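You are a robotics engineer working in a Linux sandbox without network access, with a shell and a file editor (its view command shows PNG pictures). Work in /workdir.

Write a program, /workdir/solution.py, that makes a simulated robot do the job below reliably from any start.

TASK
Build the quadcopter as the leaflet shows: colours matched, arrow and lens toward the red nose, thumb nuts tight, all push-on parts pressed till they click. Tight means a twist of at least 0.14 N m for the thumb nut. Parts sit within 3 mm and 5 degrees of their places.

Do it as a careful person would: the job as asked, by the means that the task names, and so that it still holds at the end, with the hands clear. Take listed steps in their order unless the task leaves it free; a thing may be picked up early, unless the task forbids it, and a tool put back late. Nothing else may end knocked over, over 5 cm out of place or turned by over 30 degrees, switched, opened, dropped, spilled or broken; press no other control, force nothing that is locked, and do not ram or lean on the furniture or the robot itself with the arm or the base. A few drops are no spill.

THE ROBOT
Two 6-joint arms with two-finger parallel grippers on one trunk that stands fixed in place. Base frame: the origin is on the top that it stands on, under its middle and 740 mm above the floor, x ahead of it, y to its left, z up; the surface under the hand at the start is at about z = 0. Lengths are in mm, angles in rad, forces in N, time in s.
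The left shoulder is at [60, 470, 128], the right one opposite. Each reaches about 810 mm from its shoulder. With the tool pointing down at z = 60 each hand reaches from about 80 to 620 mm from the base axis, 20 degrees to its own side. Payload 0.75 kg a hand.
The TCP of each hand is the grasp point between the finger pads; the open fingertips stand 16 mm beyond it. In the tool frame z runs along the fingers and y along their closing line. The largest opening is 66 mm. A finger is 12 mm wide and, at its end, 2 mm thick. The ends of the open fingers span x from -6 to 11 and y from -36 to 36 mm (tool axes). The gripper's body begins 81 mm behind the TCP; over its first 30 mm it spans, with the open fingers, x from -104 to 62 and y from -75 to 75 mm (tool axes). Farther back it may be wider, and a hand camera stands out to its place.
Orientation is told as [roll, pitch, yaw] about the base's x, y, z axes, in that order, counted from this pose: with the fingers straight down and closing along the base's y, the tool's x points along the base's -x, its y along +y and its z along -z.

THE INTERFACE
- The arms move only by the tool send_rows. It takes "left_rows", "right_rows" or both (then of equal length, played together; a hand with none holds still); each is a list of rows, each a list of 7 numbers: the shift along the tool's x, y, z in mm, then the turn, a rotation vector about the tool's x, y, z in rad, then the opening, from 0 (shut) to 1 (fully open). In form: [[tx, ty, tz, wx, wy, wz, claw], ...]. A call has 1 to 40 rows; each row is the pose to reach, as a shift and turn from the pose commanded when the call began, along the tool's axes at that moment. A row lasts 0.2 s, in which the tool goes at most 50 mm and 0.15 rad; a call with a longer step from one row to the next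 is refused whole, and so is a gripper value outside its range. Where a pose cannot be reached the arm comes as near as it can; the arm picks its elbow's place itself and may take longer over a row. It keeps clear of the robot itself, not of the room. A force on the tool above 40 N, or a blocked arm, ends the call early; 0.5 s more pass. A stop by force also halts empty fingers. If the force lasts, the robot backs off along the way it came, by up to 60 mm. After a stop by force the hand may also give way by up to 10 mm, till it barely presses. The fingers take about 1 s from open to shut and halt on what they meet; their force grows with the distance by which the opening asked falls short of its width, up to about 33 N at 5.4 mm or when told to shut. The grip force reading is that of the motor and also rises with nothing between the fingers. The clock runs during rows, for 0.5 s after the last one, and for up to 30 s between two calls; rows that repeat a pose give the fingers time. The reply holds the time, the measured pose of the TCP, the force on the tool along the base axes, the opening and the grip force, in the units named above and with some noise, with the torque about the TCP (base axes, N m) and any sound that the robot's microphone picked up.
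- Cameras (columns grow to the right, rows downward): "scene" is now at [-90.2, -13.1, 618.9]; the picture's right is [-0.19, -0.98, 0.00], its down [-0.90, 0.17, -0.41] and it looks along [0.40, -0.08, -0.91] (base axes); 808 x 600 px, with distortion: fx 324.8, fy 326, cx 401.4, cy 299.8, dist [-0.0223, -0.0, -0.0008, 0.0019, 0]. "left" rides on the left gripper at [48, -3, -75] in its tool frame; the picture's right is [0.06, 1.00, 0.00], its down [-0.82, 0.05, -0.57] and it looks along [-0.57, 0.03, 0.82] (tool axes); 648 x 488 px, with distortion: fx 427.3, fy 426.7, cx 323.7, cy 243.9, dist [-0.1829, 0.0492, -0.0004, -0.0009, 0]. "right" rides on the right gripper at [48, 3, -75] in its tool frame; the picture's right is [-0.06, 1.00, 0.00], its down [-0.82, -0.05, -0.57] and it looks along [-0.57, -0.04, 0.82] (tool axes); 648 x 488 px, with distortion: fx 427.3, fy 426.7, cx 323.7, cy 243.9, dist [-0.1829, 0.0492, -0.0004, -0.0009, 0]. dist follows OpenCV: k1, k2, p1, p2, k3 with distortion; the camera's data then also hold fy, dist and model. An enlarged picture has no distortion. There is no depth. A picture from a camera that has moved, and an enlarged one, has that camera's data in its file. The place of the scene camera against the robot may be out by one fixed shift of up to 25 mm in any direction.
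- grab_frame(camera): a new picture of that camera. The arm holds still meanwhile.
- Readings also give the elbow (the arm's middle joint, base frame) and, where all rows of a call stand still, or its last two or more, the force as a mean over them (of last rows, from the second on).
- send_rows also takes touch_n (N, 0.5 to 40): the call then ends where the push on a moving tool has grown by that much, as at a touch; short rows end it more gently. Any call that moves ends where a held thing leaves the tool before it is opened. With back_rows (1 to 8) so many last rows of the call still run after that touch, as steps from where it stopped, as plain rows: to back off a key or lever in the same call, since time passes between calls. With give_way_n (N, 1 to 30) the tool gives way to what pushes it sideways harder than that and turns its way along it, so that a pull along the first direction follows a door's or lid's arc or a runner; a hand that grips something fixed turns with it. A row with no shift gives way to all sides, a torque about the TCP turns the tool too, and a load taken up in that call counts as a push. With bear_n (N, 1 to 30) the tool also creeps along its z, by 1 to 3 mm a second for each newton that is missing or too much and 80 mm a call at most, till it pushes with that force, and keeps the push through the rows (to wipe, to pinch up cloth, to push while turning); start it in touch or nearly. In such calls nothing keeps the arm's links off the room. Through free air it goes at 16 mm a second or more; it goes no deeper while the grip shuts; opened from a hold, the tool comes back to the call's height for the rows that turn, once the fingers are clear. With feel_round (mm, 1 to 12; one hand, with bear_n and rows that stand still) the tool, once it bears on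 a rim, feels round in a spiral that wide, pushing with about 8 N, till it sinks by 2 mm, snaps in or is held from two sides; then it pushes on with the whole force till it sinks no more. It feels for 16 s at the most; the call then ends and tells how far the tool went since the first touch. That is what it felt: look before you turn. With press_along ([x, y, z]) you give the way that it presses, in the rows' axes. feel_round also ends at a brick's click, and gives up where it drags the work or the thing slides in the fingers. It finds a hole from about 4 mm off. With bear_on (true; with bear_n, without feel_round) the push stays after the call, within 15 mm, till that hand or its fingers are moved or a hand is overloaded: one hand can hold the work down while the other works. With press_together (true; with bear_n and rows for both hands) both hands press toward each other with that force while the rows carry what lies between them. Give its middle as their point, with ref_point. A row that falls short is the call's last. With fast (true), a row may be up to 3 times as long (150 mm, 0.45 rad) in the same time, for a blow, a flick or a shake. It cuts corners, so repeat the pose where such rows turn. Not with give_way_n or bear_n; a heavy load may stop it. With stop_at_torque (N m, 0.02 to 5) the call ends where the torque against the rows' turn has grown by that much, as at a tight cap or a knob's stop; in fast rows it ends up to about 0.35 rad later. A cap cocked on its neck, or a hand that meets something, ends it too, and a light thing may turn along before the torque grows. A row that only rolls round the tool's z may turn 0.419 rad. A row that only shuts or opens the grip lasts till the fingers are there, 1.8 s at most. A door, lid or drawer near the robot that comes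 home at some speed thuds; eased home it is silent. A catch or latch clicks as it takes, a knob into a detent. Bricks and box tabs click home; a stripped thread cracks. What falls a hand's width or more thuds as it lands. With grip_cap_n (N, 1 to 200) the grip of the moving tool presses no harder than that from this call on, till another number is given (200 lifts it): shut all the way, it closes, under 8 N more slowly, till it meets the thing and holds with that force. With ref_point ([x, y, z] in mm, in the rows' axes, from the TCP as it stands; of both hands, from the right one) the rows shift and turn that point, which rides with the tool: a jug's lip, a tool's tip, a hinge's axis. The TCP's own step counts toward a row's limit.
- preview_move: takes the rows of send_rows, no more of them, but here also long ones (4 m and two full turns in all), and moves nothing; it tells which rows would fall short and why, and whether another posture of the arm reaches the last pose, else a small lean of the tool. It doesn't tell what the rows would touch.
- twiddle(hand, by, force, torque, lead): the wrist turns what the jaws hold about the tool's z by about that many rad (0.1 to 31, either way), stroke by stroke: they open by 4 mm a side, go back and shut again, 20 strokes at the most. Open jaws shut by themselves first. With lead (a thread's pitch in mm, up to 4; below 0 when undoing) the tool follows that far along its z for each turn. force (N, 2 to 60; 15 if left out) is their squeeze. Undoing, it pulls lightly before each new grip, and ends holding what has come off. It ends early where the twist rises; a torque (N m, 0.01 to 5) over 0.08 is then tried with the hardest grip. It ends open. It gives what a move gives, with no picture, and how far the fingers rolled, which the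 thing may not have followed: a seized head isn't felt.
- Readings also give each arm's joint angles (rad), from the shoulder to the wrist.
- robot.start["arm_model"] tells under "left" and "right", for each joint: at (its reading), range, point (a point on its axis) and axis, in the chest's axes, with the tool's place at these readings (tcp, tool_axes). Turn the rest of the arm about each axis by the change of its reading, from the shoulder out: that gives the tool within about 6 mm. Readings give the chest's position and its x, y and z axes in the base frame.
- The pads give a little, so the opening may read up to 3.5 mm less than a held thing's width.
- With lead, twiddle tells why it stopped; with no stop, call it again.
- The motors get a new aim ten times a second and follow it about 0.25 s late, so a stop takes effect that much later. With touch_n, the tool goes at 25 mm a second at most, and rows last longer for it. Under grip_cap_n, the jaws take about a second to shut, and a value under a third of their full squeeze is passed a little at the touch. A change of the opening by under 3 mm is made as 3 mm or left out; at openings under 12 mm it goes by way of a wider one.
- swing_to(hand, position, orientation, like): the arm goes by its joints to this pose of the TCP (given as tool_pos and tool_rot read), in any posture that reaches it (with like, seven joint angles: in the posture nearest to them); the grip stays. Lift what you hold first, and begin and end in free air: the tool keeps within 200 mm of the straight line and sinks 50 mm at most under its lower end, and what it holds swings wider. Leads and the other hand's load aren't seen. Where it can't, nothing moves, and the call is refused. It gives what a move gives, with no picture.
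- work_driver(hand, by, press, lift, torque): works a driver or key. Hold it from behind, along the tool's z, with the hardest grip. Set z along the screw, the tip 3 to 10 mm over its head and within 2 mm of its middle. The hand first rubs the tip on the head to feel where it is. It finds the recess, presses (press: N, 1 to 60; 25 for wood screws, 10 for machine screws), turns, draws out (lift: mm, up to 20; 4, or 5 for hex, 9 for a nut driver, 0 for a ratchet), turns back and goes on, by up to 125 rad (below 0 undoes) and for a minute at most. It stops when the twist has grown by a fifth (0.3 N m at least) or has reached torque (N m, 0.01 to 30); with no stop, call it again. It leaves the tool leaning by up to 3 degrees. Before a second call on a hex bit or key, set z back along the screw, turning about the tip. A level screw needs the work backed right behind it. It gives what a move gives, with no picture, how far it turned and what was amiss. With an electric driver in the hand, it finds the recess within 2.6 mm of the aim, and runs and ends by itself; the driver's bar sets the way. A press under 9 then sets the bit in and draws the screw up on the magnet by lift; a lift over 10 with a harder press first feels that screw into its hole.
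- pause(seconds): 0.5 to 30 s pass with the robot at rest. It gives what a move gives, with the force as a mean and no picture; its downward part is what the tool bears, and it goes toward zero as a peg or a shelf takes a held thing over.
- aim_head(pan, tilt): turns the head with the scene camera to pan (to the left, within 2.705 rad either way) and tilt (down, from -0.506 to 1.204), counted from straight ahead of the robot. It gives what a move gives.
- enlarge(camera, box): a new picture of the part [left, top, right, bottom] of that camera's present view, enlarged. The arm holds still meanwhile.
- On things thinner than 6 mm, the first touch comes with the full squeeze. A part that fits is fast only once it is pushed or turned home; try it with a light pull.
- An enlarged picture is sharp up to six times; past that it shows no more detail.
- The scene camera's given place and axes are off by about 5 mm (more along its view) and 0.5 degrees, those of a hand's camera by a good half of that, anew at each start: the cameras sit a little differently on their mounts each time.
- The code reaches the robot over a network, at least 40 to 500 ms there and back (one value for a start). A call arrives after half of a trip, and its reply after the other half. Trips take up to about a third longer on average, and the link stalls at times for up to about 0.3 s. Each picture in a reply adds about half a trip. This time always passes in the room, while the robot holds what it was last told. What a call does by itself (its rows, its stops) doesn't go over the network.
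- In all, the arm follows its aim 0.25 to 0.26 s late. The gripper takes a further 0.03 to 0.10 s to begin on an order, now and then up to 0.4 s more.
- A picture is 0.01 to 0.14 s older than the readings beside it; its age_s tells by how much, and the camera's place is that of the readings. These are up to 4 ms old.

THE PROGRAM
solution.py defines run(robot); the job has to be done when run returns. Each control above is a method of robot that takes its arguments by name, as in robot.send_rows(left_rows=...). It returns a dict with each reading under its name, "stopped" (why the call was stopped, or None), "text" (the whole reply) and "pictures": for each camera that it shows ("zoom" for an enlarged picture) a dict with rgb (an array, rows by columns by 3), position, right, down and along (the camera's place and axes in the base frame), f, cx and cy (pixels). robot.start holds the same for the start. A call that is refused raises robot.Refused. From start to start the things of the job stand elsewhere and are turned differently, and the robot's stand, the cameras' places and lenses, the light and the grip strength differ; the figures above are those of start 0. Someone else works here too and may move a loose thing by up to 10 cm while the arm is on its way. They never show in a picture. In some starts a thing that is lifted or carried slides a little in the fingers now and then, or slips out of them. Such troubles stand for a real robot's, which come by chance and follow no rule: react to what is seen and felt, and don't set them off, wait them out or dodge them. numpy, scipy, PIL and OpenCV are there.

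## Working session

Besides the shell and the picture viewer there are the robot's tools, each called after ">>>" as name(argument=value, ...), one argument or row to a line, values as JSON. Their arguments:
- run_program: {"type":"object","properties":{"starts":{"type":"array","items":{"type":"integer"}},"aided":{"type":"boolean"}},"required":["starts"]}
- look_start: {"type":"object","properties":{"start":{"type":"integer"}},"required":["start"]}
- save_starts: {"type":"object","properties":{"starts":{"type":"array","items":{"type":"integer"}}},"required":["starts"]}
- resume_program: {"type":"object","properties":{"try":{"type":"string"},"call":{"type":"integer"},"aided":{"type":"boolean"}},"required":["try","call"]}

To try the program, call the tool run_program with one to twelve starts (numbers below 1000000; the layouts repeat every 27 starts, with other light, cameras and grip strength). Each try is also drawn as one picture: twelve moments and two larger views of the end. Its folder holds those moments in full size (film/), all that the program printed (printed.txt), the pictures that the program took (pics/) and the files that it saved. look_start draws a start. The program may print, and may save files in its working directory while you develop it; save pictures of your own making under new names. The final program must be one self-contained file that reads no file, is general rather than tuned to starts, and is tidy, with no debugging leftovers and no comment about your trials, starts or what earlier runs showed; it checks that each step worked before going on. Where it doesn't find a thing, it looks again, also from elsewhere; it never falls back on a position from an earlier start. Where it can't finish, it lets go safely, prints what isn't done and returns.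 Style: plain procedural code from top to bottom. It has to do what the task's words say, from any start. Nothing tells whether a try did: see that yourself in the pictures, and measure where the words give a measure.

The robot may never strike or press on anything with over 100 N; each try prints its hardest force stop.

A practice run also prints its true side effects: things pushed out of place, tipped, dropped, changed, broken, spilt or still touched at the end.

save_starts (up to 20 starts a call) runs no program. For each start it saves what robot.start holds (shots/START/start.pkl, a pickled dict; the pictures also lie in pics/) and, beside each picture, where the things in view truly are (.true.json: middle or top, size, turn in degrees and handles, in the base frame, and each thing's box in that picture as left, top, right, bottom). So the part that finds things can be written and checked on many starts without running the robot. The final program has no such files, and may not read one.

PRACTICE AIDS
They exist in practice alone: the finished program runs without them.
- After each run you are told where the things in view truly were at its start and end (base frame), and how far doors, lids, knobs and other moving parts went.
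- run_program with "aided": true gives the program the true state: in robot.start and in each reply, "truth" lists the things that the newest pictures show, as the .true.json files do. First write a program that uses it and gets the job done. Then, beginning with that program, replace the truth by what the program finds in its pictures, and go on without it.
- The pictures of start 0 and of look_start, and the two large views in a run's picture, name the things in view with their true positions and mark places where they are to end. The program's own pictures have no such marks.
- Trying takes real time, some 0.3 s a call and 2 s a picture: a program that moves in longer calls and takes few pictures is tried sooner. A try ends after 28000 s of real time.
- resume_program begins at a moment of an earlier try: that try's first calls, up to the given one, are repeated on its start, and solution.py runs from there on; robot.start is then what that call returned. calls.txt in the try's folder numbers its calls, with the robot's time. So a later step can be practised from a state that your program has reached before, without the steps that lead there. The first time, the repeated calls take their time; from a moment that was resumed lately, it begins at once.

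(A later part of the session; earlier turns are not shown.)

```bash
cd /workdir/dev; wc -l src.py; sed -n 1,420p src.py
```

```text
2159 src.py
"""Builds the quadcopter of the leaflet with two arms, guided by the hand cameras.

Poses are 4 x 4 matrices, lengths are in mm. Every part is modelled as a few convex solids whose
outlines are fitted to the pictures; the same fits teach how far the arms lie off their readings.
"""
from itertools import product

import cv2
import numpy as np
from scipy.ndimage import gaussian_filter1d
from scipy.spatial import ConvexHull
from scipy.spatial.transform import Rotation

PI = np.pi
UP = np.array([0.0, 0.0, 1.0])
HANDS = ("left", "right")
inv = np.linalg.inv
norm = np.linalg.norm


# ---------------------------------------------------------------- poses

def shift(x, y=0.0, z=0.0):
    pose = np.eye(4)
    pose[:3, 3] = x if np.ndim(x) else (x, y, z)
    return pose


def turn(x, y=0.0, z=0.0):
    pose = np.eye(4)
    pose[:3, :3] = cv2.Rodrigues(np.array(x if np.ndim(x) else (x, y, z), float))[0]
    return pose


def turn_of(pose):
    return Rotation.from_matrix(pose[:3, :3]).as_rotvec()


def apply(pose, points):
    return np.asarray(points, float) @ pose[:3, :3].T + pose[:3, 3]


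def nudged(pose, step):
    """The pose shifted by step[:3] and turned about its own origin by step[3:], in base axes."""
    out = turn(step[3:]) @ pose
    out[:3, 3] = pose[:3, 3] + step[:3]
    return out


def gap(pose, goal):
    """The step that nudges pose into goal."""
    return np.r_[goal[:3, 3] - pose[:3, 3], turn_of(goal @ inv(pose))]


def yaw_of(pose):
    return np.arctan2(pose[1, 0] - pose[0, 1], pose[0, 0] + pose[1, 1])


def wrapped(angle, period=2 * PI):
    return (angle + period / 2) % period - period / 2


def unit(vectors):
    return vectors / np.maximum(norm(vectors, axis=-1, keepdims=True), 1e-9)


def level(vector):
    return unit(vector * (1, 1, 0))


# ---------------------------------------------------------------- shapes

def solid(points, colour):
    """A convex solid: its corners, face planes and edges (two ends and two face normals each)."""
    points = np.array(points, float)
    hull = ConvexHull(points)
    planes, face = np.unique(np.round(hull.equations, 4) + 0.0, axis=0, return_inverse=True)
    edges = [np.r_[points[tri[k - 1]], points[tri[k - 2]], hull.equations[i, :3], hull.equations[j, :3]]
             for i, tri in enumerate(hull.simplices) for k, j in enumerate(hull.neighbors[i])
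             if j > i and face[i] != face[j]]
    middle = (points.min(0) + points.max(0)) / 2
    return dict(points=points, planes=planes, edges=np.array(edges), colour=colour,
                middle=middle, radius=norm(points - middle, axis=1).max())


def depth_in(solids, points):
    """How deep the deepest of the points lies in the solids; negative: about how far outside."""
    return max(-(points @ s["planes"][:, :3].T + s["planes"][:, 3]).max(1).min() for s in solids)


def block(x0, x1, y0, y1, z0, z1, bevel=0.0):
    low, high = np.array([x0, y0, z0], float), np.array([x1, y1, z1], float)
    signs = np.array([(i, j, k) for i in (-1, 1) for j in (-1, 1) for k in (-1, 1)])
    return np.vstack([(low + high) / 2 + signs * ((high - low) / 2 - bevel * (1 - axis)) for axis in np.eye(3)])


def lathe(profile, x=0.0, y=0.0, sides=20):
    angles = np.arange(sides) * 2 * PI / sides
    return np.array([(x + r * np.cos(a), y + r * np.sin(a), z) for r, z in profile for a in angles])


def drum(r, z0, z1, x=0.0, y=0.0, bevel=0.0):
    return lathe([(r - bevel, z0), (r, z0 + bevel), (r, z1 - bevel), (r - bevel, z1)], x, y)


def slab(corners, z0, z1):
    return np.array([(x, s * y, z) for x, y in corners for s in (-1, 1) for z in (z0, z1)])


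# ---------------------------------------------------------------- colours

MAT_RGB = np.array([126.0, 150.0, 123.0])
# hue and its tolerance (degrees), range of saturation, range of brightness
HUES = dict(orange=(-33, 20, 0.11, 1, 25, 300), red=(-2, 15, 0.15, 1, 25, 300), yellow=(-70, 22, 0.11, 1, 40, 300),
            purple=(64, 30, 0.07, 1, 20, 300), blue=(122, 25, 0.10, 1, 20, 300), green=(-146, 25, 0.15, 1, 20, 300),
            mat=(-130, 32, 0.045, 0.16, 45, 300), black=(0, 999, -1, 0.12, -50, 78), grey=(0, 75, -1, 0.12, 60, 300),
            white=(0, 999, -1, 0.07, 150, 300))
DARK = ["black", "finger"]


def ramp(value, width):
    return np.clip(0.5 + value / width, 0, 1)


def likeness(rgb, colour, paling=0.0):
    """How well (0 to 1) white-balanced pixels match a named colour, which may have paled by a share."""
    hue, tolerance, sat_low, sat_high, dim, bright = HUES[colour]
    total = rgb.sum(-1)
    u, v = (rgb[..., 0] - rgb[..., 1]) / (total + 30), (rgb[..., 2] - rgb[..., 1]) / (total + 30)
    sat = np.hypot(u, v)
    like = ramp(tolerance - np.abs(wrapped(np.degrees(np.arctan2(v, u)) - hue, 360)), 12)
    if colour == "grey":
        like = ramp(u + v + 0.06, 0.05)
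    return (like * ramp(sat - sat_low * (1 - paling), 0.04) * ramp(sat_high - sat, 0.04)
            * ramp(total / 3 - dim, 24) * ramp(bright - total / 3, 24))


def white_balance(rgb):
    """Gains that bring the mat in a picture to its usual colour."""
    pixels = rgb[::4, ::4].reshape(-1, 3)
    red, green, blue = pixels.T
    mat = pixels[(green > 60) & (green > 1.03 * red) & (green < 1.45 * red) & (green > 1.07 * blue) & (green < 1.6 * blue)]
    return (MAT_RGB / np.median(mat, 0) if len(mat) > 200 else np.ones(3)).astype(np.float32)


# ---------------------------------------------------------------- seeing

def picture(raw):
    """A camera picture with its lens data."""
    rgb = raw["rgb"].astype(np.float32)
    return dict(rgb=rgb, f=raw["f"], fy=raw.get("fy", raw["f"]), cx=raw["cx"], cy=raw["cy"],
                dist=np.array(raw.get("dist", np.zeros(5)), float), gain=white_balance(rgb))


def to_pixels(pic, rays):
    """Pixel positions of rays given as (x / z, y / z) in the camera's frame."""
    x, y = rays[..., 0], rays[..., 1]
    k1, k2, p1, p2, _ = pic["dist"]
    r2 = x * x + y * y
    radial = 1 + r2 * (k1 + r2 * k2)
    return np.stack([pic["cx"] + pic["f"] * (x * radial + 2 * p1 * x * y + p2 * (r2 + 2 * x * x)),
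                     pic["cy"] + pic["fy"] * (y * radial + 2 * p2 * x * y + p1 * (r2 + 2 * y * y))], -1)


def to_rays(pic, pixels):
    lens = np.array([[pic["f"], 0, pic["cx"]], [0, pic["fy"], pic["cy"]], [0, 0, 1]])
    return cv2.undistortPoints(np.array(pixels, float).reshape(-1, 1, 2), lens, pic["dist"]).reshape(-1, 2)


def in_frame(pic, pixels, margin):
    rows, cols = pic["rgb"].shape[:2]
    return ((pixels > margin) & (pixels < (cols - 1 - margin, rows - 1 - margin))).all(-1)


def first_hits(things, rays):
    """Depth and running number of the first solid on each ray, and how squarely it is met.

    The things are pairs of solids and their pose in the camera's frame.
    """
    depth, which, facing = np.full(len(rays), np.inf), np.full(len(rays), -1), np.ones(len(rays))
    rays, number = np.c_[rays, np.ones(len(rays))], 0
    square = (rays * rays).sum(1)
    for solids, pose in things:
        eye, ways = inv(pose)[:3, 3], rays @ pose[:3, :3]
        for s in solids:
            to_middle = s["middle"] - eye
            near = np.flatnonzero(to_middle @ to_middle - (ways @ to_middle) ** 2 / square < s["radius"] ** 2)
            if len(near):
                slope = ways[near] @ s["planes"][:, :3].T
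                t = -(s["planes"][:, :3] @ eye + s["planes"][:, 3]) / np.where(slope == 0, 1e-12, slope)
                entries, leave = np.where(slope < 0, t, 0), np.where(slope < 0, np.inf, t).min(1)
                enter = entries.max(1)
                hit = (enter < leave) & (enter < depth[near])
                depth[near[hit]], which[near[hit]] = enter[hit], number
                facing[near[hit]] = -slope[hit, entries[hit].argmax(1)]
            number += 1
    return depth, which, facing / np.sqrt(square)


def outline(pic, solids, pose, others=(), step=5.0):
    """Visible points on the solids' outlines, about step pixels apart; poses are in the camera's frame."""
    eye = inv(pose)[:3, 3]
    edges = np.vstack([s["edges"] for s in solids])
    owner = np.repeat(np.arange(len(solids)), [len(s["edges"]) for s in solids])
    sight = edges[:, :3] - eye
    rim = ((sight * edges[:, 6:9]).sum(1) > 0) != ((sight * edges[:, 9:]).sum(1) > 0)
    a, b = apply(pose, edges[:, :3]), apply(pose, edges[:, 3:6])
    rim &= (a[:, 2] > 8) & (b[:, 2] > 8)
    edges, owner, a, b = edges[rim], owner[rim], a[rim], b[rim]
    along = b[:, :2] / b[:, 2:] - a[:, :2] / a[:, 2:]
    length = np.minimum(norm(along, axis=1) * pic["f"], 1500)
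    ends = np.cumsum(length)
    marks = np.arange(step / 2, length.sum(), step)
    i = np.searchsorted(ends, marks)
    points = edges[i, 3:6] + (edges[i, :3] - edges[i, 3:6]) * ((ends[i] - marks) / length[i])[:, None]
    seen = apply(pose, points)
    rays, owner = seen[:, :2] / seen[:, 2:], owner[i]
    normals = unit(along[i, ::-1] * (1, -1))
    centres = apply(pose, [s["points"].mean(0) for s in solids])[owner]
    outward = (normals * (seen[:, 2:] * rays - centres[:, :2] + rays * (centres[:, 2:] - seen[:, 2:]))).sum(1)
    normals *= np.sign(outward)[:, None]
    keep = in_frame(pic, to_pixels(pic, rays), 4) & (norm(rays, axis=1) < 1.3)
    points, rays, normals, owner, depth = points[keep], rays[keep], normals[keep], owner[keep], seen[keep, 2]
    things = [(solids, pose), *others]
    colours = np.array([s["colour"] for group, _ in things for s in group] + ["mat"])
    hit_depth, hit, facing = (column.reshape(3, -1) for column in
                              first_hits(things, np.vstack([rays + normals * d / pic["f"] for d in (-0.7, 2.0, -3.5)])))
    inner, outer = colours[hit[:2]]
    keep = (hit[0] == owner) & (inner != outer) & (hit_depth[1] > depth * (1 - 8 / pic["f"]) - 1)
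    keep &= (inner != "vague") & (inner != "side") & (outer != "vague") & ~(np.isin(inner, DARK) & np.isin(outer, DARK))
    return dict(points=points[keep], rays=rays[keep], normals=normals[keep], inner=inner[keep], outer=outer[keep],
                mirroring=ramp(0.33 - facing[2, keep], 0.2))


def edge_candidates(pic, rim, reach):
    """Up to four likely edges across each outline point: their offsets in pixels and their merits."""
    offsets = np.arange(-reach - 4, reach + 5)
    line = rim["rays"][:, None] + rim["normals"][:, None] * offsets[:, None] / pic["f"]
    sideways = rim["normals"][:, None, ::-1] * (1, -1) / pic["f"]
    profile = 0
    for k in (-1.2, 0, 1.2):
        pixels = to_pixels(pic, line + k * sideways).astype(np.float32)
        profile = profile + cv2.remap(pic["rgb"], pixels, None, cv2.INTER_CUBIC, borderMode=cv2.BORDER_REPLICATE) / 3
    slope = norm(gaussian_filter1d(profile, 0.9, axis=1, order=1), axis=2)
    inner, outer = np.ones((2, *slope.shape))
    for colour in set(rim["inner"]) & set(HUES):
        rows = rim["inner"] == colour
        like = likeness(profile[rows] * pic["gain"], colour, 0.5 * rim["mirroring"][rows, None])
        inner[rows] = np.maximum(0.08 + 0.92 * like, 0.8 * rim["mirroring"][rows, None])
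        outer[rows] = 1 - 0.92 * like
    for colour in set(rim["outer"]) & set(HUES):
        rows = rim["outer"] == colour
        like = likeness(profile[rows] * pic["gain"], colour)
        outer[rows] *= 0.4 + 0.6 * like
        inner[rows] *= 1 - 0.6 * like * (rim["inner"][rows, None] != "steel")
    before, here, after = slope[:, 3:-5], slope[:, 4:-4], slope[:, 5:-3]
    merit = ((here >= before) & (here > after)) * here ** 2 / (here ** 2 + 6.0 ** 2)
    merit = merit * np.maximum(inner[:, 1:-7], inner[:, 2:-6]) * np.maximum(outer[:, 7:-1], outer[:, 6:-2])
    merit *= np.sqrt(here / np.maximum(cv2.dilate(here, np.ones((1, 9))), 1e-6))
    place = offsets[4:-4] + np.clip((after - before) / (2 * (2 * here - before - after) + 1e-6), -0.5, 0.5)
    best = np.argsort(-merit, axis=1)[:, :4]
    return np.take_along_axis(place, best, 1), np.take_along_axis(merit, best, 1)


def edge_slopes(view, pose, points, normals, focal):
    """The outline points' rays, their pixels per mm, and how a nudge of the pose moves them across their edges."""
    seen = apply(view @ pose, points)
    rays, scale = seen[:, :2] / seen[:, 2:], focal / seen[:, 2]
    pull = (np.c_[normals, -(normals * rays).sum(1)] * scale[:, None]) @ view[:3, :3]
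    return rays, scale, np.c_[pull, np.cross(points @ pose[:3, :3].T, pull)]


def fit(pics, camera, solids, pose, spread, others=(), reaches=(14, 6, 3), axes=None, prior=None):
    """Moves pose till the solids' outlines lie on the pictures' edges.

    spread tells how far (mm, rad, along axes) the pose may be from prior. Returns the pose, the share of
    the outline that was found, the number of outline points and the information matrix of the pictures.
    """
    prior = pose if prior is None else prior
    basis = np.kron(np.eye(2), np.eye(3) if axes is None else axes[:3, :3])
    stiffness = basis @ np.diag(1 / np.square(spread)) @ basis.T
    view = inv(camera)
    others = [(group, view @ place) for group, place in others]
    for reach in reaches:
        columns = []
        for pic in pics:
            rim = outline(pic, solids, view @ pose, others, 7.0 if reach > 6 else 4.0)
            if len(rim["rays"]):
                columns.append((rim["points"], rim["rays"], rim["normals"], np.full(len(rim["rays"]), pic["f"]),
                                np.isin(rim["inner"], list(HUES)), *edge_candidates(pic, rim, reach)))
        if sum(len(c[0]) for c in columns) < 8:
            return pose, 0.0, 0, np.zeros((6, 6))
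        points, rays, normals, focal, coloured, places, merits = (np.concatenate(c) for c in zip(*columns))
        for width in np.geomspace(reach * 0.7, max(reach * 0.2, 0.8), 5):
            now, scale, slopes = edge_slopes(view, pose, points, normals, focal)
            misses = places - (((now - rays) * normals).sum(1) * focal)[:, None]
            weights = merits / (1 + misses ** 2 / (width ** 2 + (0.12 * scale[:, None]) ** 2)) ** 2
            best = weights.argmax(1)[:, None]
            miss, found = np.take_along_axis(misses, best, 1)[:, 0], np.take_along_axis(weights, best, 1)[:, 0]
            weight = found / (0.16 + (0.08 * scale) ** 2 + 0.1 * width ** 2) * min(1, 60 / len(points))
            information = slopes.T * weight @ slopes
            pose = nudged(pose, np.linalg.solve(information + stiffness,
                                                slopes.T * weight @ miss + stiffness @ gap(pose, prior)))
    return pose, float(np.average(np.minimum(found * 2, 1), weights=0.2 + coloured)), len(found), information


# ---------------------------------------------------------------- the arms

SHOULDER = dict(left=np.array([60.0, 470.0, 128.0]), right=np.array([60.0, -470.0, 128.0]))
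UPPER_ARM, FOREARM, WRIST_TO_TCP = np.array([59.55, 0.0, 300.0]), 300.0, 200.0
FINGERS_DOWN = np.diag([-1.0, 1.0, -1.0, 1.0])
JOINT_AXES = np.array([UP, (0, 1, 0), (0, 1, 0), UP, (0, 1, 0), UP])
JOINT_LOW = np.array([-3.05, -1.81, 0.04, -3.05, -1.83, -3.05])
JOINT_HIGH = np.array([3.05, 1.22, 3.10, 3.05, 2.19, 3.05])


def links(hand, joints):
    """The frames after each of the six joints, and then the tool's."""
    offsets = (SHOULDER[hand], (0, 0, 0), UPPER_ARM, FOREARM * UP, (0, 0, 0), (0, 0, 0))
    frames = [np.eye(4)]
    for offset, axis, angle in zip(offsets, JOINT_AXES, joints):
        frames.append(frames[-1] @ shift(offset) @ turn(axis * angle))
    return frames[1:] + [frames[-1] @ shift(0, 0, WRIST_TO_TCP)]


def jacobian(hand, joints):
    frames = links(hand, joints)
    axes = np.array([frame[:3, :3] @ axis for frame, axis in zip(frames, JOINT_AXES)])
    return np.c_[np.cross(axes, [frames[6][:3, 3] - frame[:3, 3] for frame in frames[:6]]), axes].T


def joints_for(hand, tool):
    """The joint angles (elbow up) that put the tool there; the arm stretched out if it is too far."""
    x, y, z = tool[:3, 3] - WRIST_TO_TCP * tool[:3, 2] - SHOULDER[hand]
    upper, span = norm(UPPER_ARM), norm((x, y, z))
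    bend = np.arccos(np.clip((span ** 2 - upper ** 2 - FOREARM ** 2) / (2 * upper * FOREARM), -1, 1))
    lean = np.arctan2(np.hypot(x, y), z) - np.arctan2(FOREARM * np.sin(bend), upper + FOREARM * np.cos(bend))
    waist, crank = np.arctan2(y, x), np.arctan2(UPPER_ARM[0], UPPER_ARM[2])
    w = (turn(0, 0, waist) @ turn(0, lean + bend, 0)).T @ tool
    return np.array([waist, lean - crank, bend + crank, np.arctan2(w[1, 2], w[0, 2]),
                     np.arccos(np.clip(w[2, 2], -1, 1)), np.arctan2(w[2, 1], -w[2, 0])])


def lever(offset):
    """Carries a small shift and turn over to a point at this offset."""
    matrix = np.eye(6)
    matrix[:3, 3:] = np.cross(offset, np.eye(3))
    return matrix


def weight_levers(hand, joints):
    """The levers (in 100 mm) by which the hand's weight turns each joint."""
    return -(lever(-120 * links(hand, joints)[6][:3, 2]) @ jacobian(hand, joints))[2] / 100


# ---------------------------------------------------------------- the parts

STUD_CIRCLE, MOTOR_REACH, DECK_TOP = 48.0, 62.0, 21.0
CORNERS = [turn(0, 0, PI / 4 + k * PI / 2) for k in range(4)]
TRAYS = dict(controller=0.0, canopy=0.0, battery=-50.0, camera=47.0, antenna=-85.0)
CORNER_COLOURS = ("purple", "orange", "purple", "orange")
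FINGER = [(9.25, -0.06, 15.75), (9.25, 1.49, 15.75), (-0.78, -0.06, 15.75), (-0.78, 1.49, 15.75),
          (19.5, 5.7, -40.8), (19.5, 29.7, -40.8), (-28.7, 7.75, -60.8), (-28.7, 60, -60.8)]


def lobe(x0, x1, r, z0, z1):
    angles = np.arange(4) * PI / 6
    return slab([(x0, r), *zip(x1 + r * np.cos(angles), r * np.sin(angles))], z0, z1)


def rounded(x0, x1, y, corner, z0, z1):
    return slab([(x + side * corner * a, y - corner * b) for x, side in ((x0, 1), (x1, -1))
                 for a, b in ((0, 1), (0.3, 0.3), (1, 0))], z0, z1)


def fingers(opening, colour="finger"):
    return [solid([(x, side * (opening / 2 + y), z) for x, y, z in FINGER], colour) for side in (-1, 1)]


def body_shape(_):
    shape = [(slab([(29.8, 14), (14, 29.8), (-29.8, 14), (-14, 29.8)], 2.75, 8), "black"),
             (slab([(30.5, 12.8), (61.9, 12.8), (81.7, 0.01)], 3.5, 7.4), "red"), (drum(15, 0, 2.75), "vague")]
    for corner, colour in zip(CORNERS, CORNER_COLOURS):
        shape += [(apply(corner, points), name) for points, name in (
            (lobe(20, STUD_CIRCLE, 14, 3, 7.6), "black"),
            (block(33, 55, 9.4, 12.45, 8, 12, 0.6), colour), (block(33, 55, -12.45, -9.4, 8, 12, 0.6), colour),
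            (lathe([(2.5, 8), (2.5, 27.8), (1.7, 28.8)], STUD_CIRCLE), "steel"))]
    return shape


def arm_shape(colour):
    x = MOTOR_REACH
    return [(block(-10, x, -9.05, 9.05, 0, 9.05, 0.5), colour), (drum(14.2, 0, 9.05, x, 0, 0.5), colour),
            (drum(5, -8, 0, x, 0, 0.5), colour), (drum(11, 9.05, 13.1, x), "vague"),
            (drum(12.95, 13.1, 28.2, x, 0, 1.05), "black"), (lathe([(2.5, 28.2), (2.5, 34.5), (1.5, 36.2)], x), "steel"),
            (drum(3.08, 9.05, 9.07), "hole"), (block(20, x - 11, -2.6, 2.6, 9.05, 10.2), "vague")]


def deck_shape(_):
    shape = []
    for z0, z1, colour in ((3.6, 3.85, "grey"), (0, 3.6, "side")):
        shape += [(rounded(-74, 60, 22, 6, z0, z1), colour), (block(-22, 22, -28, 28, z0, z1), colour),
                  (lobe(50, 85, 10, z0, z1) * (-1, 1, 1), colour)]
        shape += [(apply(corner, lobe(20, STUD_CIRCLE, 10, z0, z1)), colour) for corner in CORNERS]
    shape += [(apply(corner, drum(3.12, 3.85, 4, STUD_CIRCLE)), "hole") for corner in CORNERS]
    for kind, length, width, top in (("controller", 17.9, 17.9, 8), ("camera", 12.9, 12.9, 8), ("battery", 22.9, 17.9, 14)):
        for k, (out, half) in enumerate([(length, width - 2.5), (width, length)] * 2):
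            wall = shift(TRAYS[kind]) @ turn(0, 0, k * PI / 2)
            shape += [(apply(wall, block(out - 1.5, out, -half, half, 3.85, top - 0.05)), "side"),
                      (apply(wall, block(out - 1.5, out, -half, half, top - 0.05, top)), "top")]
    return shape + [(lathe([(2.5, 3.85), (2.5, 10.6), (1.3, 12.4)], TRAYS["antenna"]), "yellow")]


def nut_shape(_):
    return [(drum(7, 0, 3), "side"), (drum(9.75, 3, 13), "steel"),
            (drum(9.63, 13, 13.02), "top"), (drum(2.9, 13.02, 13.04), "hole")]


def controller_shape(_):
    return [(block(-15, 15, -15, 15, 0, 8.8, 1), "black"), (block(-15, 15, -15, 15, 8.8, 13.2, 0.5), "green"),
```

```bash
cd /workdir/dev; sed -n 420,800p src.py
```

```text
    return [(block(-15, 15, -15, 15, 0, 8.8, 1), "black"), (block(-15, 15, -15, 15, 8.8, 13.2, 0.5), "green"),
            (slab([(12, 0.01), (2, 8.1)], 13.2, 13.3), "white"), (slab([(-8, 3), (2, 3)], 13.2, 13.3), "white")]


def canopy_shape(_):
    return [(np.vstack([rounded(-half, half, half, 3, z0, z1)
                        for half, z0, z1 in ((21, 0, 15.5), (17.6, 21, 21), (10.25, 24.2, 24.2))]), "yellow")]


def battery_shape(_):
    return [(block(-20, 20, -15, 15, 0, 26, 2), "blue")]


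def camera_shape(_):
    lens = lathe([(6.4, 10), (6.4, 17.7), (4.8, 19.2)])
    return [(block(-10, 10, -10, 10, 0, 22, 1.2), "red"), (apply(shift(0, 0, 14) @ turn(0, PI / 2, 0), lens), "black")]


def antenna_shape(_):
    return [(drum(7.93, 0, 8.9, bevel=0.5), "black"), (drum(7.93, 8.9, 15.9, bevel=1.2), "black"),
            (drum(2.1, 15.9, 36.3), "black"), (drum(6.83, 36.3, 46, bevel=1.1), "black")]


def propeller_shape(colour):
    twist = turn(0.36 if colour == "orange" else -0.36, 0, 0)
    blade = apply(shift(0, 0, 5.6) @ twist, slab([(6, 1.85), (14, 6.45), (27, 7.9), (41, 6.25), (50, 2.5)], -0.5, 0.5))
    hub = lathe([(7.45, 0), (7.45, 10.85), (6.9, 14.3), (4.75, 16.9), (0.5, 17.75)])
    return [(hub, colour), (blade, colour), (blade * (-1, -1, 1), colour)]


SHAPES = dict(body=body_shape, arm=arm_shape, deck=deck_shape, nut=nut_shape, controller=controller_shape,
              canopy=canopy_shape, battery=battery_shape, camera=camera_shape, antenna=antenna_shape,
              propeller=propeller_shape)
# kind, the colour that it is looked for by, how many there are
KIT = [("body", "red", 1), ("arm", "orange", 2), ("arm", "purple", 2), ("deck", "grey", 1), ("nut", "top", 4),
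       ("controller", "green", 1), ("canopy", "yellow", 1), ("battery", "blue", 1), ("camera", "red", 1),
       ("antenna", "black", 1), ("propeller", "orange", 2), ("propeller", "purple", 2)]
# the turn about its z after which a part looks the same, where that is not a full one
SYMMETRY = dict(nut=0, antenna=0, canopy=PI / 2, battery=PI, propeller=PI)
# the tilts at which a part rests on the table, the upright one first
TILTS = dict(arm=[-0.1], antenna=[0.0, PI / 2 + 0.035])


def resting(solids, tilt):
    """The pose of a part that lies on the table at this tilt, with its middle over the origin."""
    points = apply(tilt, np.vstack([s["points"] for s in solids]))
    return shift(-(points.min(0) + points.max(0)) * (0.5, 0.5, 0) - UP * points[:, 2].min()) @ tilt


def name_of(part):
    return (part["colour"] + " ") * (part["kind"] in ("arm", "propeller")) + part["kind"]


def middle_of(part):
    return apply(part["pose"], part["middle"])


def top_of(part):
    return max(s["points"][:, 2].max() for s in part["solids"])


def bulk(solids):
    points = np.vstack([s["points"] for s in solids])
    middle = (points.min(0) + points.max(0)) / 2
    return dict(solids=solids, middle=middle, radius=norm(points - middle, axis=1).max())


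def new_part(kind, colour):
    solids = [solid(points, name) for points, name in SHAPES[kind](colour)]
    rests = [resting(solids, turn(0, tilt, 0)) for tilt in TILTS.get(kind, [0.0])]
    return dict(kind=kind, colour=colour, rests=rests, rest=rests[-1], place="table", pose=None, merit=0.0, failed=[],
                last=np.array([250.0, 0, 0]), sought=False, **bulk(solids))


# ---------------------------------------------------------------- searching a picture

def silhouette(things, lens, size):
    """Paints solids, the highest last; gives the running number of the solid at each pixel, or -1."""
    canvas = np.full(size, -1, np.int16)
    for number, (points, _) in sorted(enumerate(things), key=lambda thing: thing[1][1]):
        cv2.fillConvexPoly(canvas, cv2.convexHull(np.round(lens(points) * 16).astype(np.int32)), number, cv2.LINE_8, 4)
    return canvas


def hidden_pixels(pic, things):
    """Where in the picture the things, given in the camera's frame, block the view."""
    mask = np.zeros(pic["rgb"].shape[:2], np.float32)
    rows, cols = np.mgrid[0:mask.shape[0]:4, 0:mask.shape[1]:4]
    hit = first_hits(things, to_rays(pic, np.c_[cols.ravel(), rows.ravel()]))[1] >= 0
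    mask[::4, ::4] = hit.reshape(rows.shape)
    return cv2.dilate(mask, np.ones((11, 11)))


def colour_maps(rgb, colours):
    """For each colour, how well the pixels agree with it, from -1 to 1."""
    mat = likeness(rgb, "mat")
    plain = dict(hole=likeness(rgb, "black"), vague=0.5 + 0 * mat, side=0.7 - 0.4 * mat, steel=0.7 - 0.4 * mat)
    return {c: 2 * (likeness(rgb, c) if c in HUES else plain.get(c, 1 - mat)).astype(np.float32) - 1 for c in colours}


def scan(shot, part, poses, reach):
    """Tries the poses, each shifted by up to reach mm; gives (score, pose) pairs, the best first."""
    pic, camera = shot["pics"][0], shot["camera"]
    centres = np.array([apply(pose, part["middle"]) for pose in poses])
    centre = centres.mean(0)
    along = unit(centre - camera[:3, 3])
    right = unit(np.cross(camera[:3, 1], along))
    view = shift(camera[:3, 3])
    view[:3, :3] = np.c_[right, np.cross(along, right), along]
    distance = norm(centre - camera[:3, 3])
    grain = max(part["radius"] / 22, 0.7 * distance / pic["f"])
    half = int((1.15 * part["radius"] + norm(centres - centre, axis=1).max()) / grain) + 4
    slack = int(reach / grain) + 1
    rows, cols = np.mgrid[-half - slack:half + slack + 1, -half - slack:half + slack + 1] * grain
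    rays = np.dstack([cols, rows, distance + 0 * rows]) @ (camera[:3, :3].T @ view[:3, :3]).T
    rays = np.clip(rays[..., :2] / np.maximum(rays[..., 2:], 1), -1.3, 1.3)
    pixels = to_pixels(pic, rays).astype(np.float32)
    rgb = cv2.remap(pic["rgb"], pixels, None, cv2.INTER_LINEAR) * pic["gain"]
    known = 1 - cv2.remap(shot["hidden"], pixels, None, cv2.INTER_LINEAR, borderValue=1)
    colours = [s["colour"] for s in part["solids"]]
    maps = {c: m * known for c, m in colour_maps(rgb, {*colours, "mat"}).items()}
    to_view, results = inv(view), []

    def lens(points):
        seen = apply(to_view, points)
        return seen[:, :2] / seen[:, 2:] * distance / grain + half

    for pose in poses:
        placed = [apply(pose, s["points"]) for s in part["solids"]]
        canvas = silhouette([(p, p[:, 2].max()) for p in placed], lens, (2 * half + 1,) * 2)
        inside = (canvas >= 0).astype(np.float32)
        masks = {c: np.isin(canvas, [i for i, name in enumerate(colours) if name == c]).astype(np.float32)
                 for c in set(colours)}
        masks["mat"] = cv2.dilate(inside, np.ones((7, 7))) - inside
        weights = {c: np.sqrt(m.sum()) * (c != "vague") for c, m in masks.items()}
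        score = sum(cv2.matchTemplate(maps[c], masks[c], cv2.TM_CCORR) / weight
                    for c, weight in weights.items() if weight) / sum(weights.values())
        row, col = np.unravel_index(score.argmax(), score.shape)
        ray = view[:3, :3] @ ((col - slack) * grain, (row - slack) * grain, distance)
        moved = camera[:3, 3] + ray * (centre[2] - camera[2, 3]) / ray[2] - centre
        results.append((float(score.max()), shift(moved) @ pose))
    return sorted(results, key=lambda result: -result[0])


def all_turns(part, spot, rest):
    """The part resting over the spot, turned every way that looks different."""
    period = SYMMETRY.get(part["kind"], 2 * PI) if rest[2, 2] ** 2 > 0.8 else 2 * PI
    return [shift(spot[0], spot[1]) @ turn(0, 0, yaw) @ rest for yaw in np.arange(0, period + 0.01, PI / 12)[:-1 if period else 1]]


def blobs(shot, colour):
    """Patches of a colour that lie on the mat: their places on the table and their areas."""
    pic, camera = shot["pics"][0], shot["camera"]
    small = cv2.resize(pic["rgb"], None, fx=0.5, fy=0.5, interpolation=cv2.INTER_AREA) * pic["gain"]
    free = shot["hidden"][::2, ::2] == 0
    if "mat" not in shot:
        shot["mat"] = (likeness(small, "mat") > 0.5) & free
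    mask = ((colour_maps(small, [colour])[colour] > 0) & free).astype(np.uint8)
    count, labels, stats, middles = cv2.connectedComponentsWithStats(cv2.morphologyEx(mask, cv2.MORPH_CLOSE, np.ones((3, 3))))
    found = []
    for k in np.flatnonzero(stats[1:, 4] > 5) + 1:
        ray = np.r_[to_rays(pic, middles[k] * 2 + 0.5)[0], 1]
        way = camera[:3, :3] @ ray
        depth = (12 - camera[2, 3]) / min(way[2], -0.01)
        spot, area = camera[:3, 3] + way * depth, stats[k, 4] * (2 * depth / pic["f"]) ** 2
        if -60 < spot[0] < 760 and abs(spot[1]) < 760 and 50 < area < 15000:
            blob = (labels == k).astype(np.uint8)
            around = (cv2.dilate(blob, np.ones((3, 3)), iterations=int(4 * pic["f"] / depth) + 1) > blob) & free
            if shot["mat"][around].sum() > 0.25 * around.sum():
                found.append((spot, area))
    return found


# the area in mm2 that a part shows of the colour it is looked for by
AREAS = dict(body=(300, 1800), arm=(250, 3000), deck=(1500, 15000), nut=(50, 700), controller=(200, 1600),
             canopy=(500, 4000), battery=(400, 3500), camera=(150, 1400), antenna=(80, 1200), propeller=(200, 2200))


def sightings(shot, part):
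    """Everything in the picture that looks like the part: (score, pose) pairs, the best first."""
    low, high = AREAS[part["kind"]]
    found = []
    for spot, area in blobs(shot, part["colour"]):
        if low < area < high:
            anchor = apply(part["rest"], (52, 0, 0)) * (1, 1, 0) if part["kind"] == "body" else np.zeros(3)
            poses = [pose for rest in part["rests"] for pose in all_turns(part, spot, shift(-anchor) @ rest)]
            found.append(scan(shot, part, poses, 0.5 * part["radius"] + 4)[0])
    found.sort(key=lambda result: -result[0])
    return [(score, pose) for k, (score, pose) in enumerate(found)
            if all(norm(apply(pose, part["middle"]) - apply(other, part["middle"])) > 15 for _, other in found[:k])]


# ---------------------------------------------------------------- the map

# An arm's error terms, with their usual values and spreads: six joint offsets, the sag of four joints,
# the fingers' place on the wrist, the stand's place, and a remainder that holds near one posture only.
ERROR_USUAL = np.r_[0, 0.003, 0, 0, 0, 0, 0, 0.001, 0.02, 0, -0.6, 0, -0.4, 0, 0, 0, 0, 1.3, 0, 0, np.zeros(6)]
ERROR_SPREAD = np.r_[0.012, 0.008, 0.006, 0.035, 0.028, 0.02, 0.001, 0.001, 0.04, 0.005,
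                     0.4, 0.3, 1.2, 0.003, 0.003, 5, 2.5, 1.2, 0.003, 0.007, [0.6] * 3, [0.003] * 3]
TERMS = dict(left=np.arange(26), right=np.arange(26, 52))


def tool_reading(w, hand):
    pose = shift(w["reply"][hand + "_tool_pos"])
    pose[:3, :3] = Rotation.from_euler("xyz", w["reply"][hand + "_tool_rot"]).as_matrix()
    return pose @ FINGERS_DOWN


def joint_reading(w, hand):
    return joints_for(hand, tool_reading(w, hand))


def fading(w, hand, joints):
    return np.exp(-norm((joints - w["looked"][hand]) * (1, 1, 1, 1, 1, 0.3)) / 0.7)


def true_tool(w, hand, joints=None):
    """Where the tool truly is when the joints read so."""
    joints = joint_reading(w, hand) if joints is None else joints
    terms = w["error"][TERMS[hand]]
    sag = np.r_[0, terms[6:10] * weight_levers(hand, joints)[1:5], 0]
    tool = links(hand, joints + terms[:6] + sag)[6] @ nudged(np.eye(4), np.r_[terms[10:15], 0])
    stand = lever(tool[:3, 3] - SHOULDER[hand])[:, :5]
    return nudged(tool, stand @ terms[15:20] + fading(w, hand, joints) * terms[20:])


def error_slopes(hand, joints):
    """How the true tool pose changes with each error term."""
    slopes, tool = jacobian(hand, joints), links(hand, joints)[6]
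    return np.c_[slopes, (slopes * weight_levers(hand, joints))[:, 1:5], np.kron(np.eye(2), tool[:3, :3])[:, :5],
                 lever(tool[:3, 3] - SHOULDER[hand])[:, :5], np.eye(6)]


def reading_for(w, hand, tool):
    """What the arm reads when the tool is truly there."""
    reading = tool
    for _ in range(4):
        joints = joints_for(hand, reading)
        reading = tool @ inv(true_tool(w, hand, joints)) @ links(hand, joints)[6]
    return reading


def doubt(w, part, spread):
    """Loosens the map's hold on a part by this spread (mm, rad)."""
    w["cov"][part["slot"], part["slot"]] += np.square(spread)


def put_on_map(w, part, pose, spread=(50, 50, 0.15, 0.003, 0.003, 0.5)):
    """Enters a part as resting on the table about there."""
    part["rest"] = max(part["rests"], key=lambda rest: rest[2, :3] @ pose[2, :3])
    middle = apply(pose, part["middle"])
    flat = turn(0, 0, yaw_of(pose @ inv(part["rest"]))) @ part["rest"]
    part["pose"] = shift((middle - apply(flat, part["middle"])) * (1, 1, 0)) @ flat
    w["cov"][part["slot"]] = w["cov"][:, part["slot"]] = 0
    doubt(w, part, spread)


def lying(w, *but):
    """The parts known to lie on the table, the drone among them."""
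    return [part for part in w["parts"] if part["pose"] is not None and not any(part is other for other in but)]


def surprise(w, shot, part, seen):
    """A sighting's departure from the map, the slopes of that departure, and its covariance."""
    slopes = np.zeros((6, len(w["cov"])))
    slopes[:, part["slot"]] = np.eye(6)
    slopes[:, TERMS[shot["hand"]]] = (-lever(part["pose"][:3, 3] - shot["tool"][:3, 3])
                                      @ error_slopes(shot["hand"], shot["joints"]))
    return gap(part["pose"], seen), slopes, slopes @ w["cov"] @ slopes.T


def learn(w, shot, part, seen, information):
    """Folds a sighting into the map and the arm's error terms, unless it fits neither."""
    sight = apply(seen, part["middle"]) - shot["camera"][:3, 3]
    noise = np.diag(np.square([0.1] * 3 + [0.002 + 0.1 / part["radius"]] * 3))
    noise[:3, :3] += np.outer(sight, sight) * (0.002 + 0.1 / part["radius"]) ** 2
    miss, slopes, cov = surprise(w, shot, part, seen)
    weight = np.linalg.solve(np.eye(6) + information @ (noise + cov), information)
    if miss @ weight @ miss > 60:
        return False
    gain = w["cov"] @ slopes.T @ weight / max(1, miss @ weight @ miss / 15)
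    step = gain @ miss
    w["cov"] = w["cov"] - gain @ slopes @ w["cov"]
    w["cov"] = (w["cov"] + w["cov"].T) / 2
    w["error"] += step[:len(w["error"])]
    for other in lying(w):
        other["pose"] = nudged(other["pose"], step[other["slot"]])
    shot["tool"] = true_tool(w, shot["hand"], shot["joints"])
    shot["camera"] = shot["tool"] @ w["mount"][shot["hand"]]
    return True


# ---------------------------------------------------------------- looking

def camera_pose(raw):
    pose = shift(raw["position"])
    pose[:3, :3] = Rotation.from_matrix(np.array([raw["right"], raw["down"], raw["along"]]).T).as_matrix()
    return pose


def find_mount(w, hand, raw):
    """The camera's true place on the tool, from the fingers in its picture; None if they aren't made out."""
    given = inv(camera_pose(raw)) @ tool_reading(w, hand)
    tool, quality, _, _ = fit([picture(raw)], np.eye(4), fingers(w["reply"][hand + "_opening"], "black"), given,
                              [3, 3, 3, 0.004, 0.004, 0.004], reaches=(40, 25, 14, 6, 3))
    return inv(tool), quality


def take_shot(w, hand, zoom_on=None, span=45.0):
    """A picture by the hand's camera and, if a point is given, an enlarged one of the span around it."""
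    joints = joint_reading(w, hand)
    fade, remainder = fading(w, hand, joints), TERMS[hand][20:]
    w["error"][remainder] *= fade
    w["cov"][remainder] *= fade
    w["cov"][:, remainder] *= fade
    w["cov"][remainder, remainder] += (1.02 - fade ** 2) * ERROR_SPREAD[20:] ** 2
    w["looked"][hand] = joints
    tool = true_tool(w, hand)
    pic = picture(w["robot"].grab_frame(camera=hand)["pictures"][hand])
    jaws = fingers(w["reply"][hand + "_opening"])
    shot = dict(hand=hand, joints=joints, tool=tool, camera=tool @ w["mount"][hand], pics=[pic], jaws=jaws)
    back, held = inv(w["mount"][hand]), w["held"][hand]
    shot["hidden"] = hidden_pixels(pic, [(jaws, back)] + ([(held["solids"], back @ held["grip"])] if held else []))
    if zoom_on is not None:
        seen = apply(inv(shot["camera"]), zoom_on)
        size = np.array(pic["rgb"].shape[1::-1])
        half = size * min(0.5, span * pic["f"] / seen[2] / size[1])
        middle = np.clip(to_pixels(pic, seen[:2] / seen[2]), half, size - half)
        box = [int(edge) for edge in (*(middle - half), *(middle + half))]
        shot["pics"].append(dict(picture(w["robot"].enlarge(camera=hand, box=box)["pictures"]["zoom"]), gain=pic["gain"]))
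    return shot


def in_the_way(w, shot, part, pose):
    """The things that may hide the part at this pose or stand behind it, as (solids, pose) pairs."""
    things = [(shot["jaws"], shot["tool"])]
    held = w["held"][shot["hand"]]
    if held is not None and held is not part:
        things.append((held["solids"], shot["tool"] @ held["grip"]))
    return things + [(other["solids"], other["pose"]) for other in lying(w, part)
                     if norm(other["pose"][:2, 3] - pose[:2, 3]) < other["radius"] + part["radius"] + 40]


def in_view(shot, point, margin=15):
    seen = apply(inv(shot["camera"]), point)
    if seen[2] < 20 or norm(seen[:2]) > 1.2 * seen[2]:
        return False
    col, row = to_pixels(shot["pics"][0], seen[:2] / seen[2])
    return in_frame(shot["pics"][0], np.array([col, row]), margin) and not shot["hidden"][int(row), int(col)]


def refine(w, shot, part, pose, spread=(8, 8, 5, 0.04, 0.04, 0.12)):
    """Fits a part's outline, starting from this pose; gives the pose, the fit's quality and its information."""
    others = in_the_way(w, shot, part, pose)
    courses = [(10, 5, 3)] + [(30, 20, 14, 8, 5, 3)] * (part is w["body"])
    found, quality, count, information = max((fit(shot["pics"][:1], shot["camera"], part["solids"], pose, spread, others, reaches)
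                                              for reaches in courses), key=lambda result: result[1])
    if len(shot["pics"]) > 1:
        found, quality, count, information = fit(shot["pics"], shot["camera"], part["solids"], found, spread, others,
                                                 (6, 4), prior=pose)
    return found, quality * min(1, count / 20), information


def observe(w, shot, part, reach=0.0, least=None):
    """Checks that a part lies where the map has it, give or take reach mm, and improves the map by it."""
    pose = part["pose"]
    if reach:
        score, pose = scan(shot, part, [pose], reach)[0]
        if score < 0.25:
            return False
    spread = np.hypot(3 * np.sqrt(np.diag(surprise(w, shot, part, pose)[2])), [2 + reach / 3] * 3 + [0.02] * 3)
    pose, quality, information = refine(w, shot, part, pose, spread)
    say('  observe', name_of(part), quality, deg(gap(part["pose"], pose)))  #D
    return quality > (least or (0.22 if part is w["body"] else 0.35)) and learn(w, shot, part, pose, information)


def best_match(w, shot, part, poses, reach, favoured=None):
    """Of these poses, each shifted by up to reach mm, the one that looks most like the part: merit, pose, information.

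    A match that is turned like the favoured pose wins a close call.
    """
```

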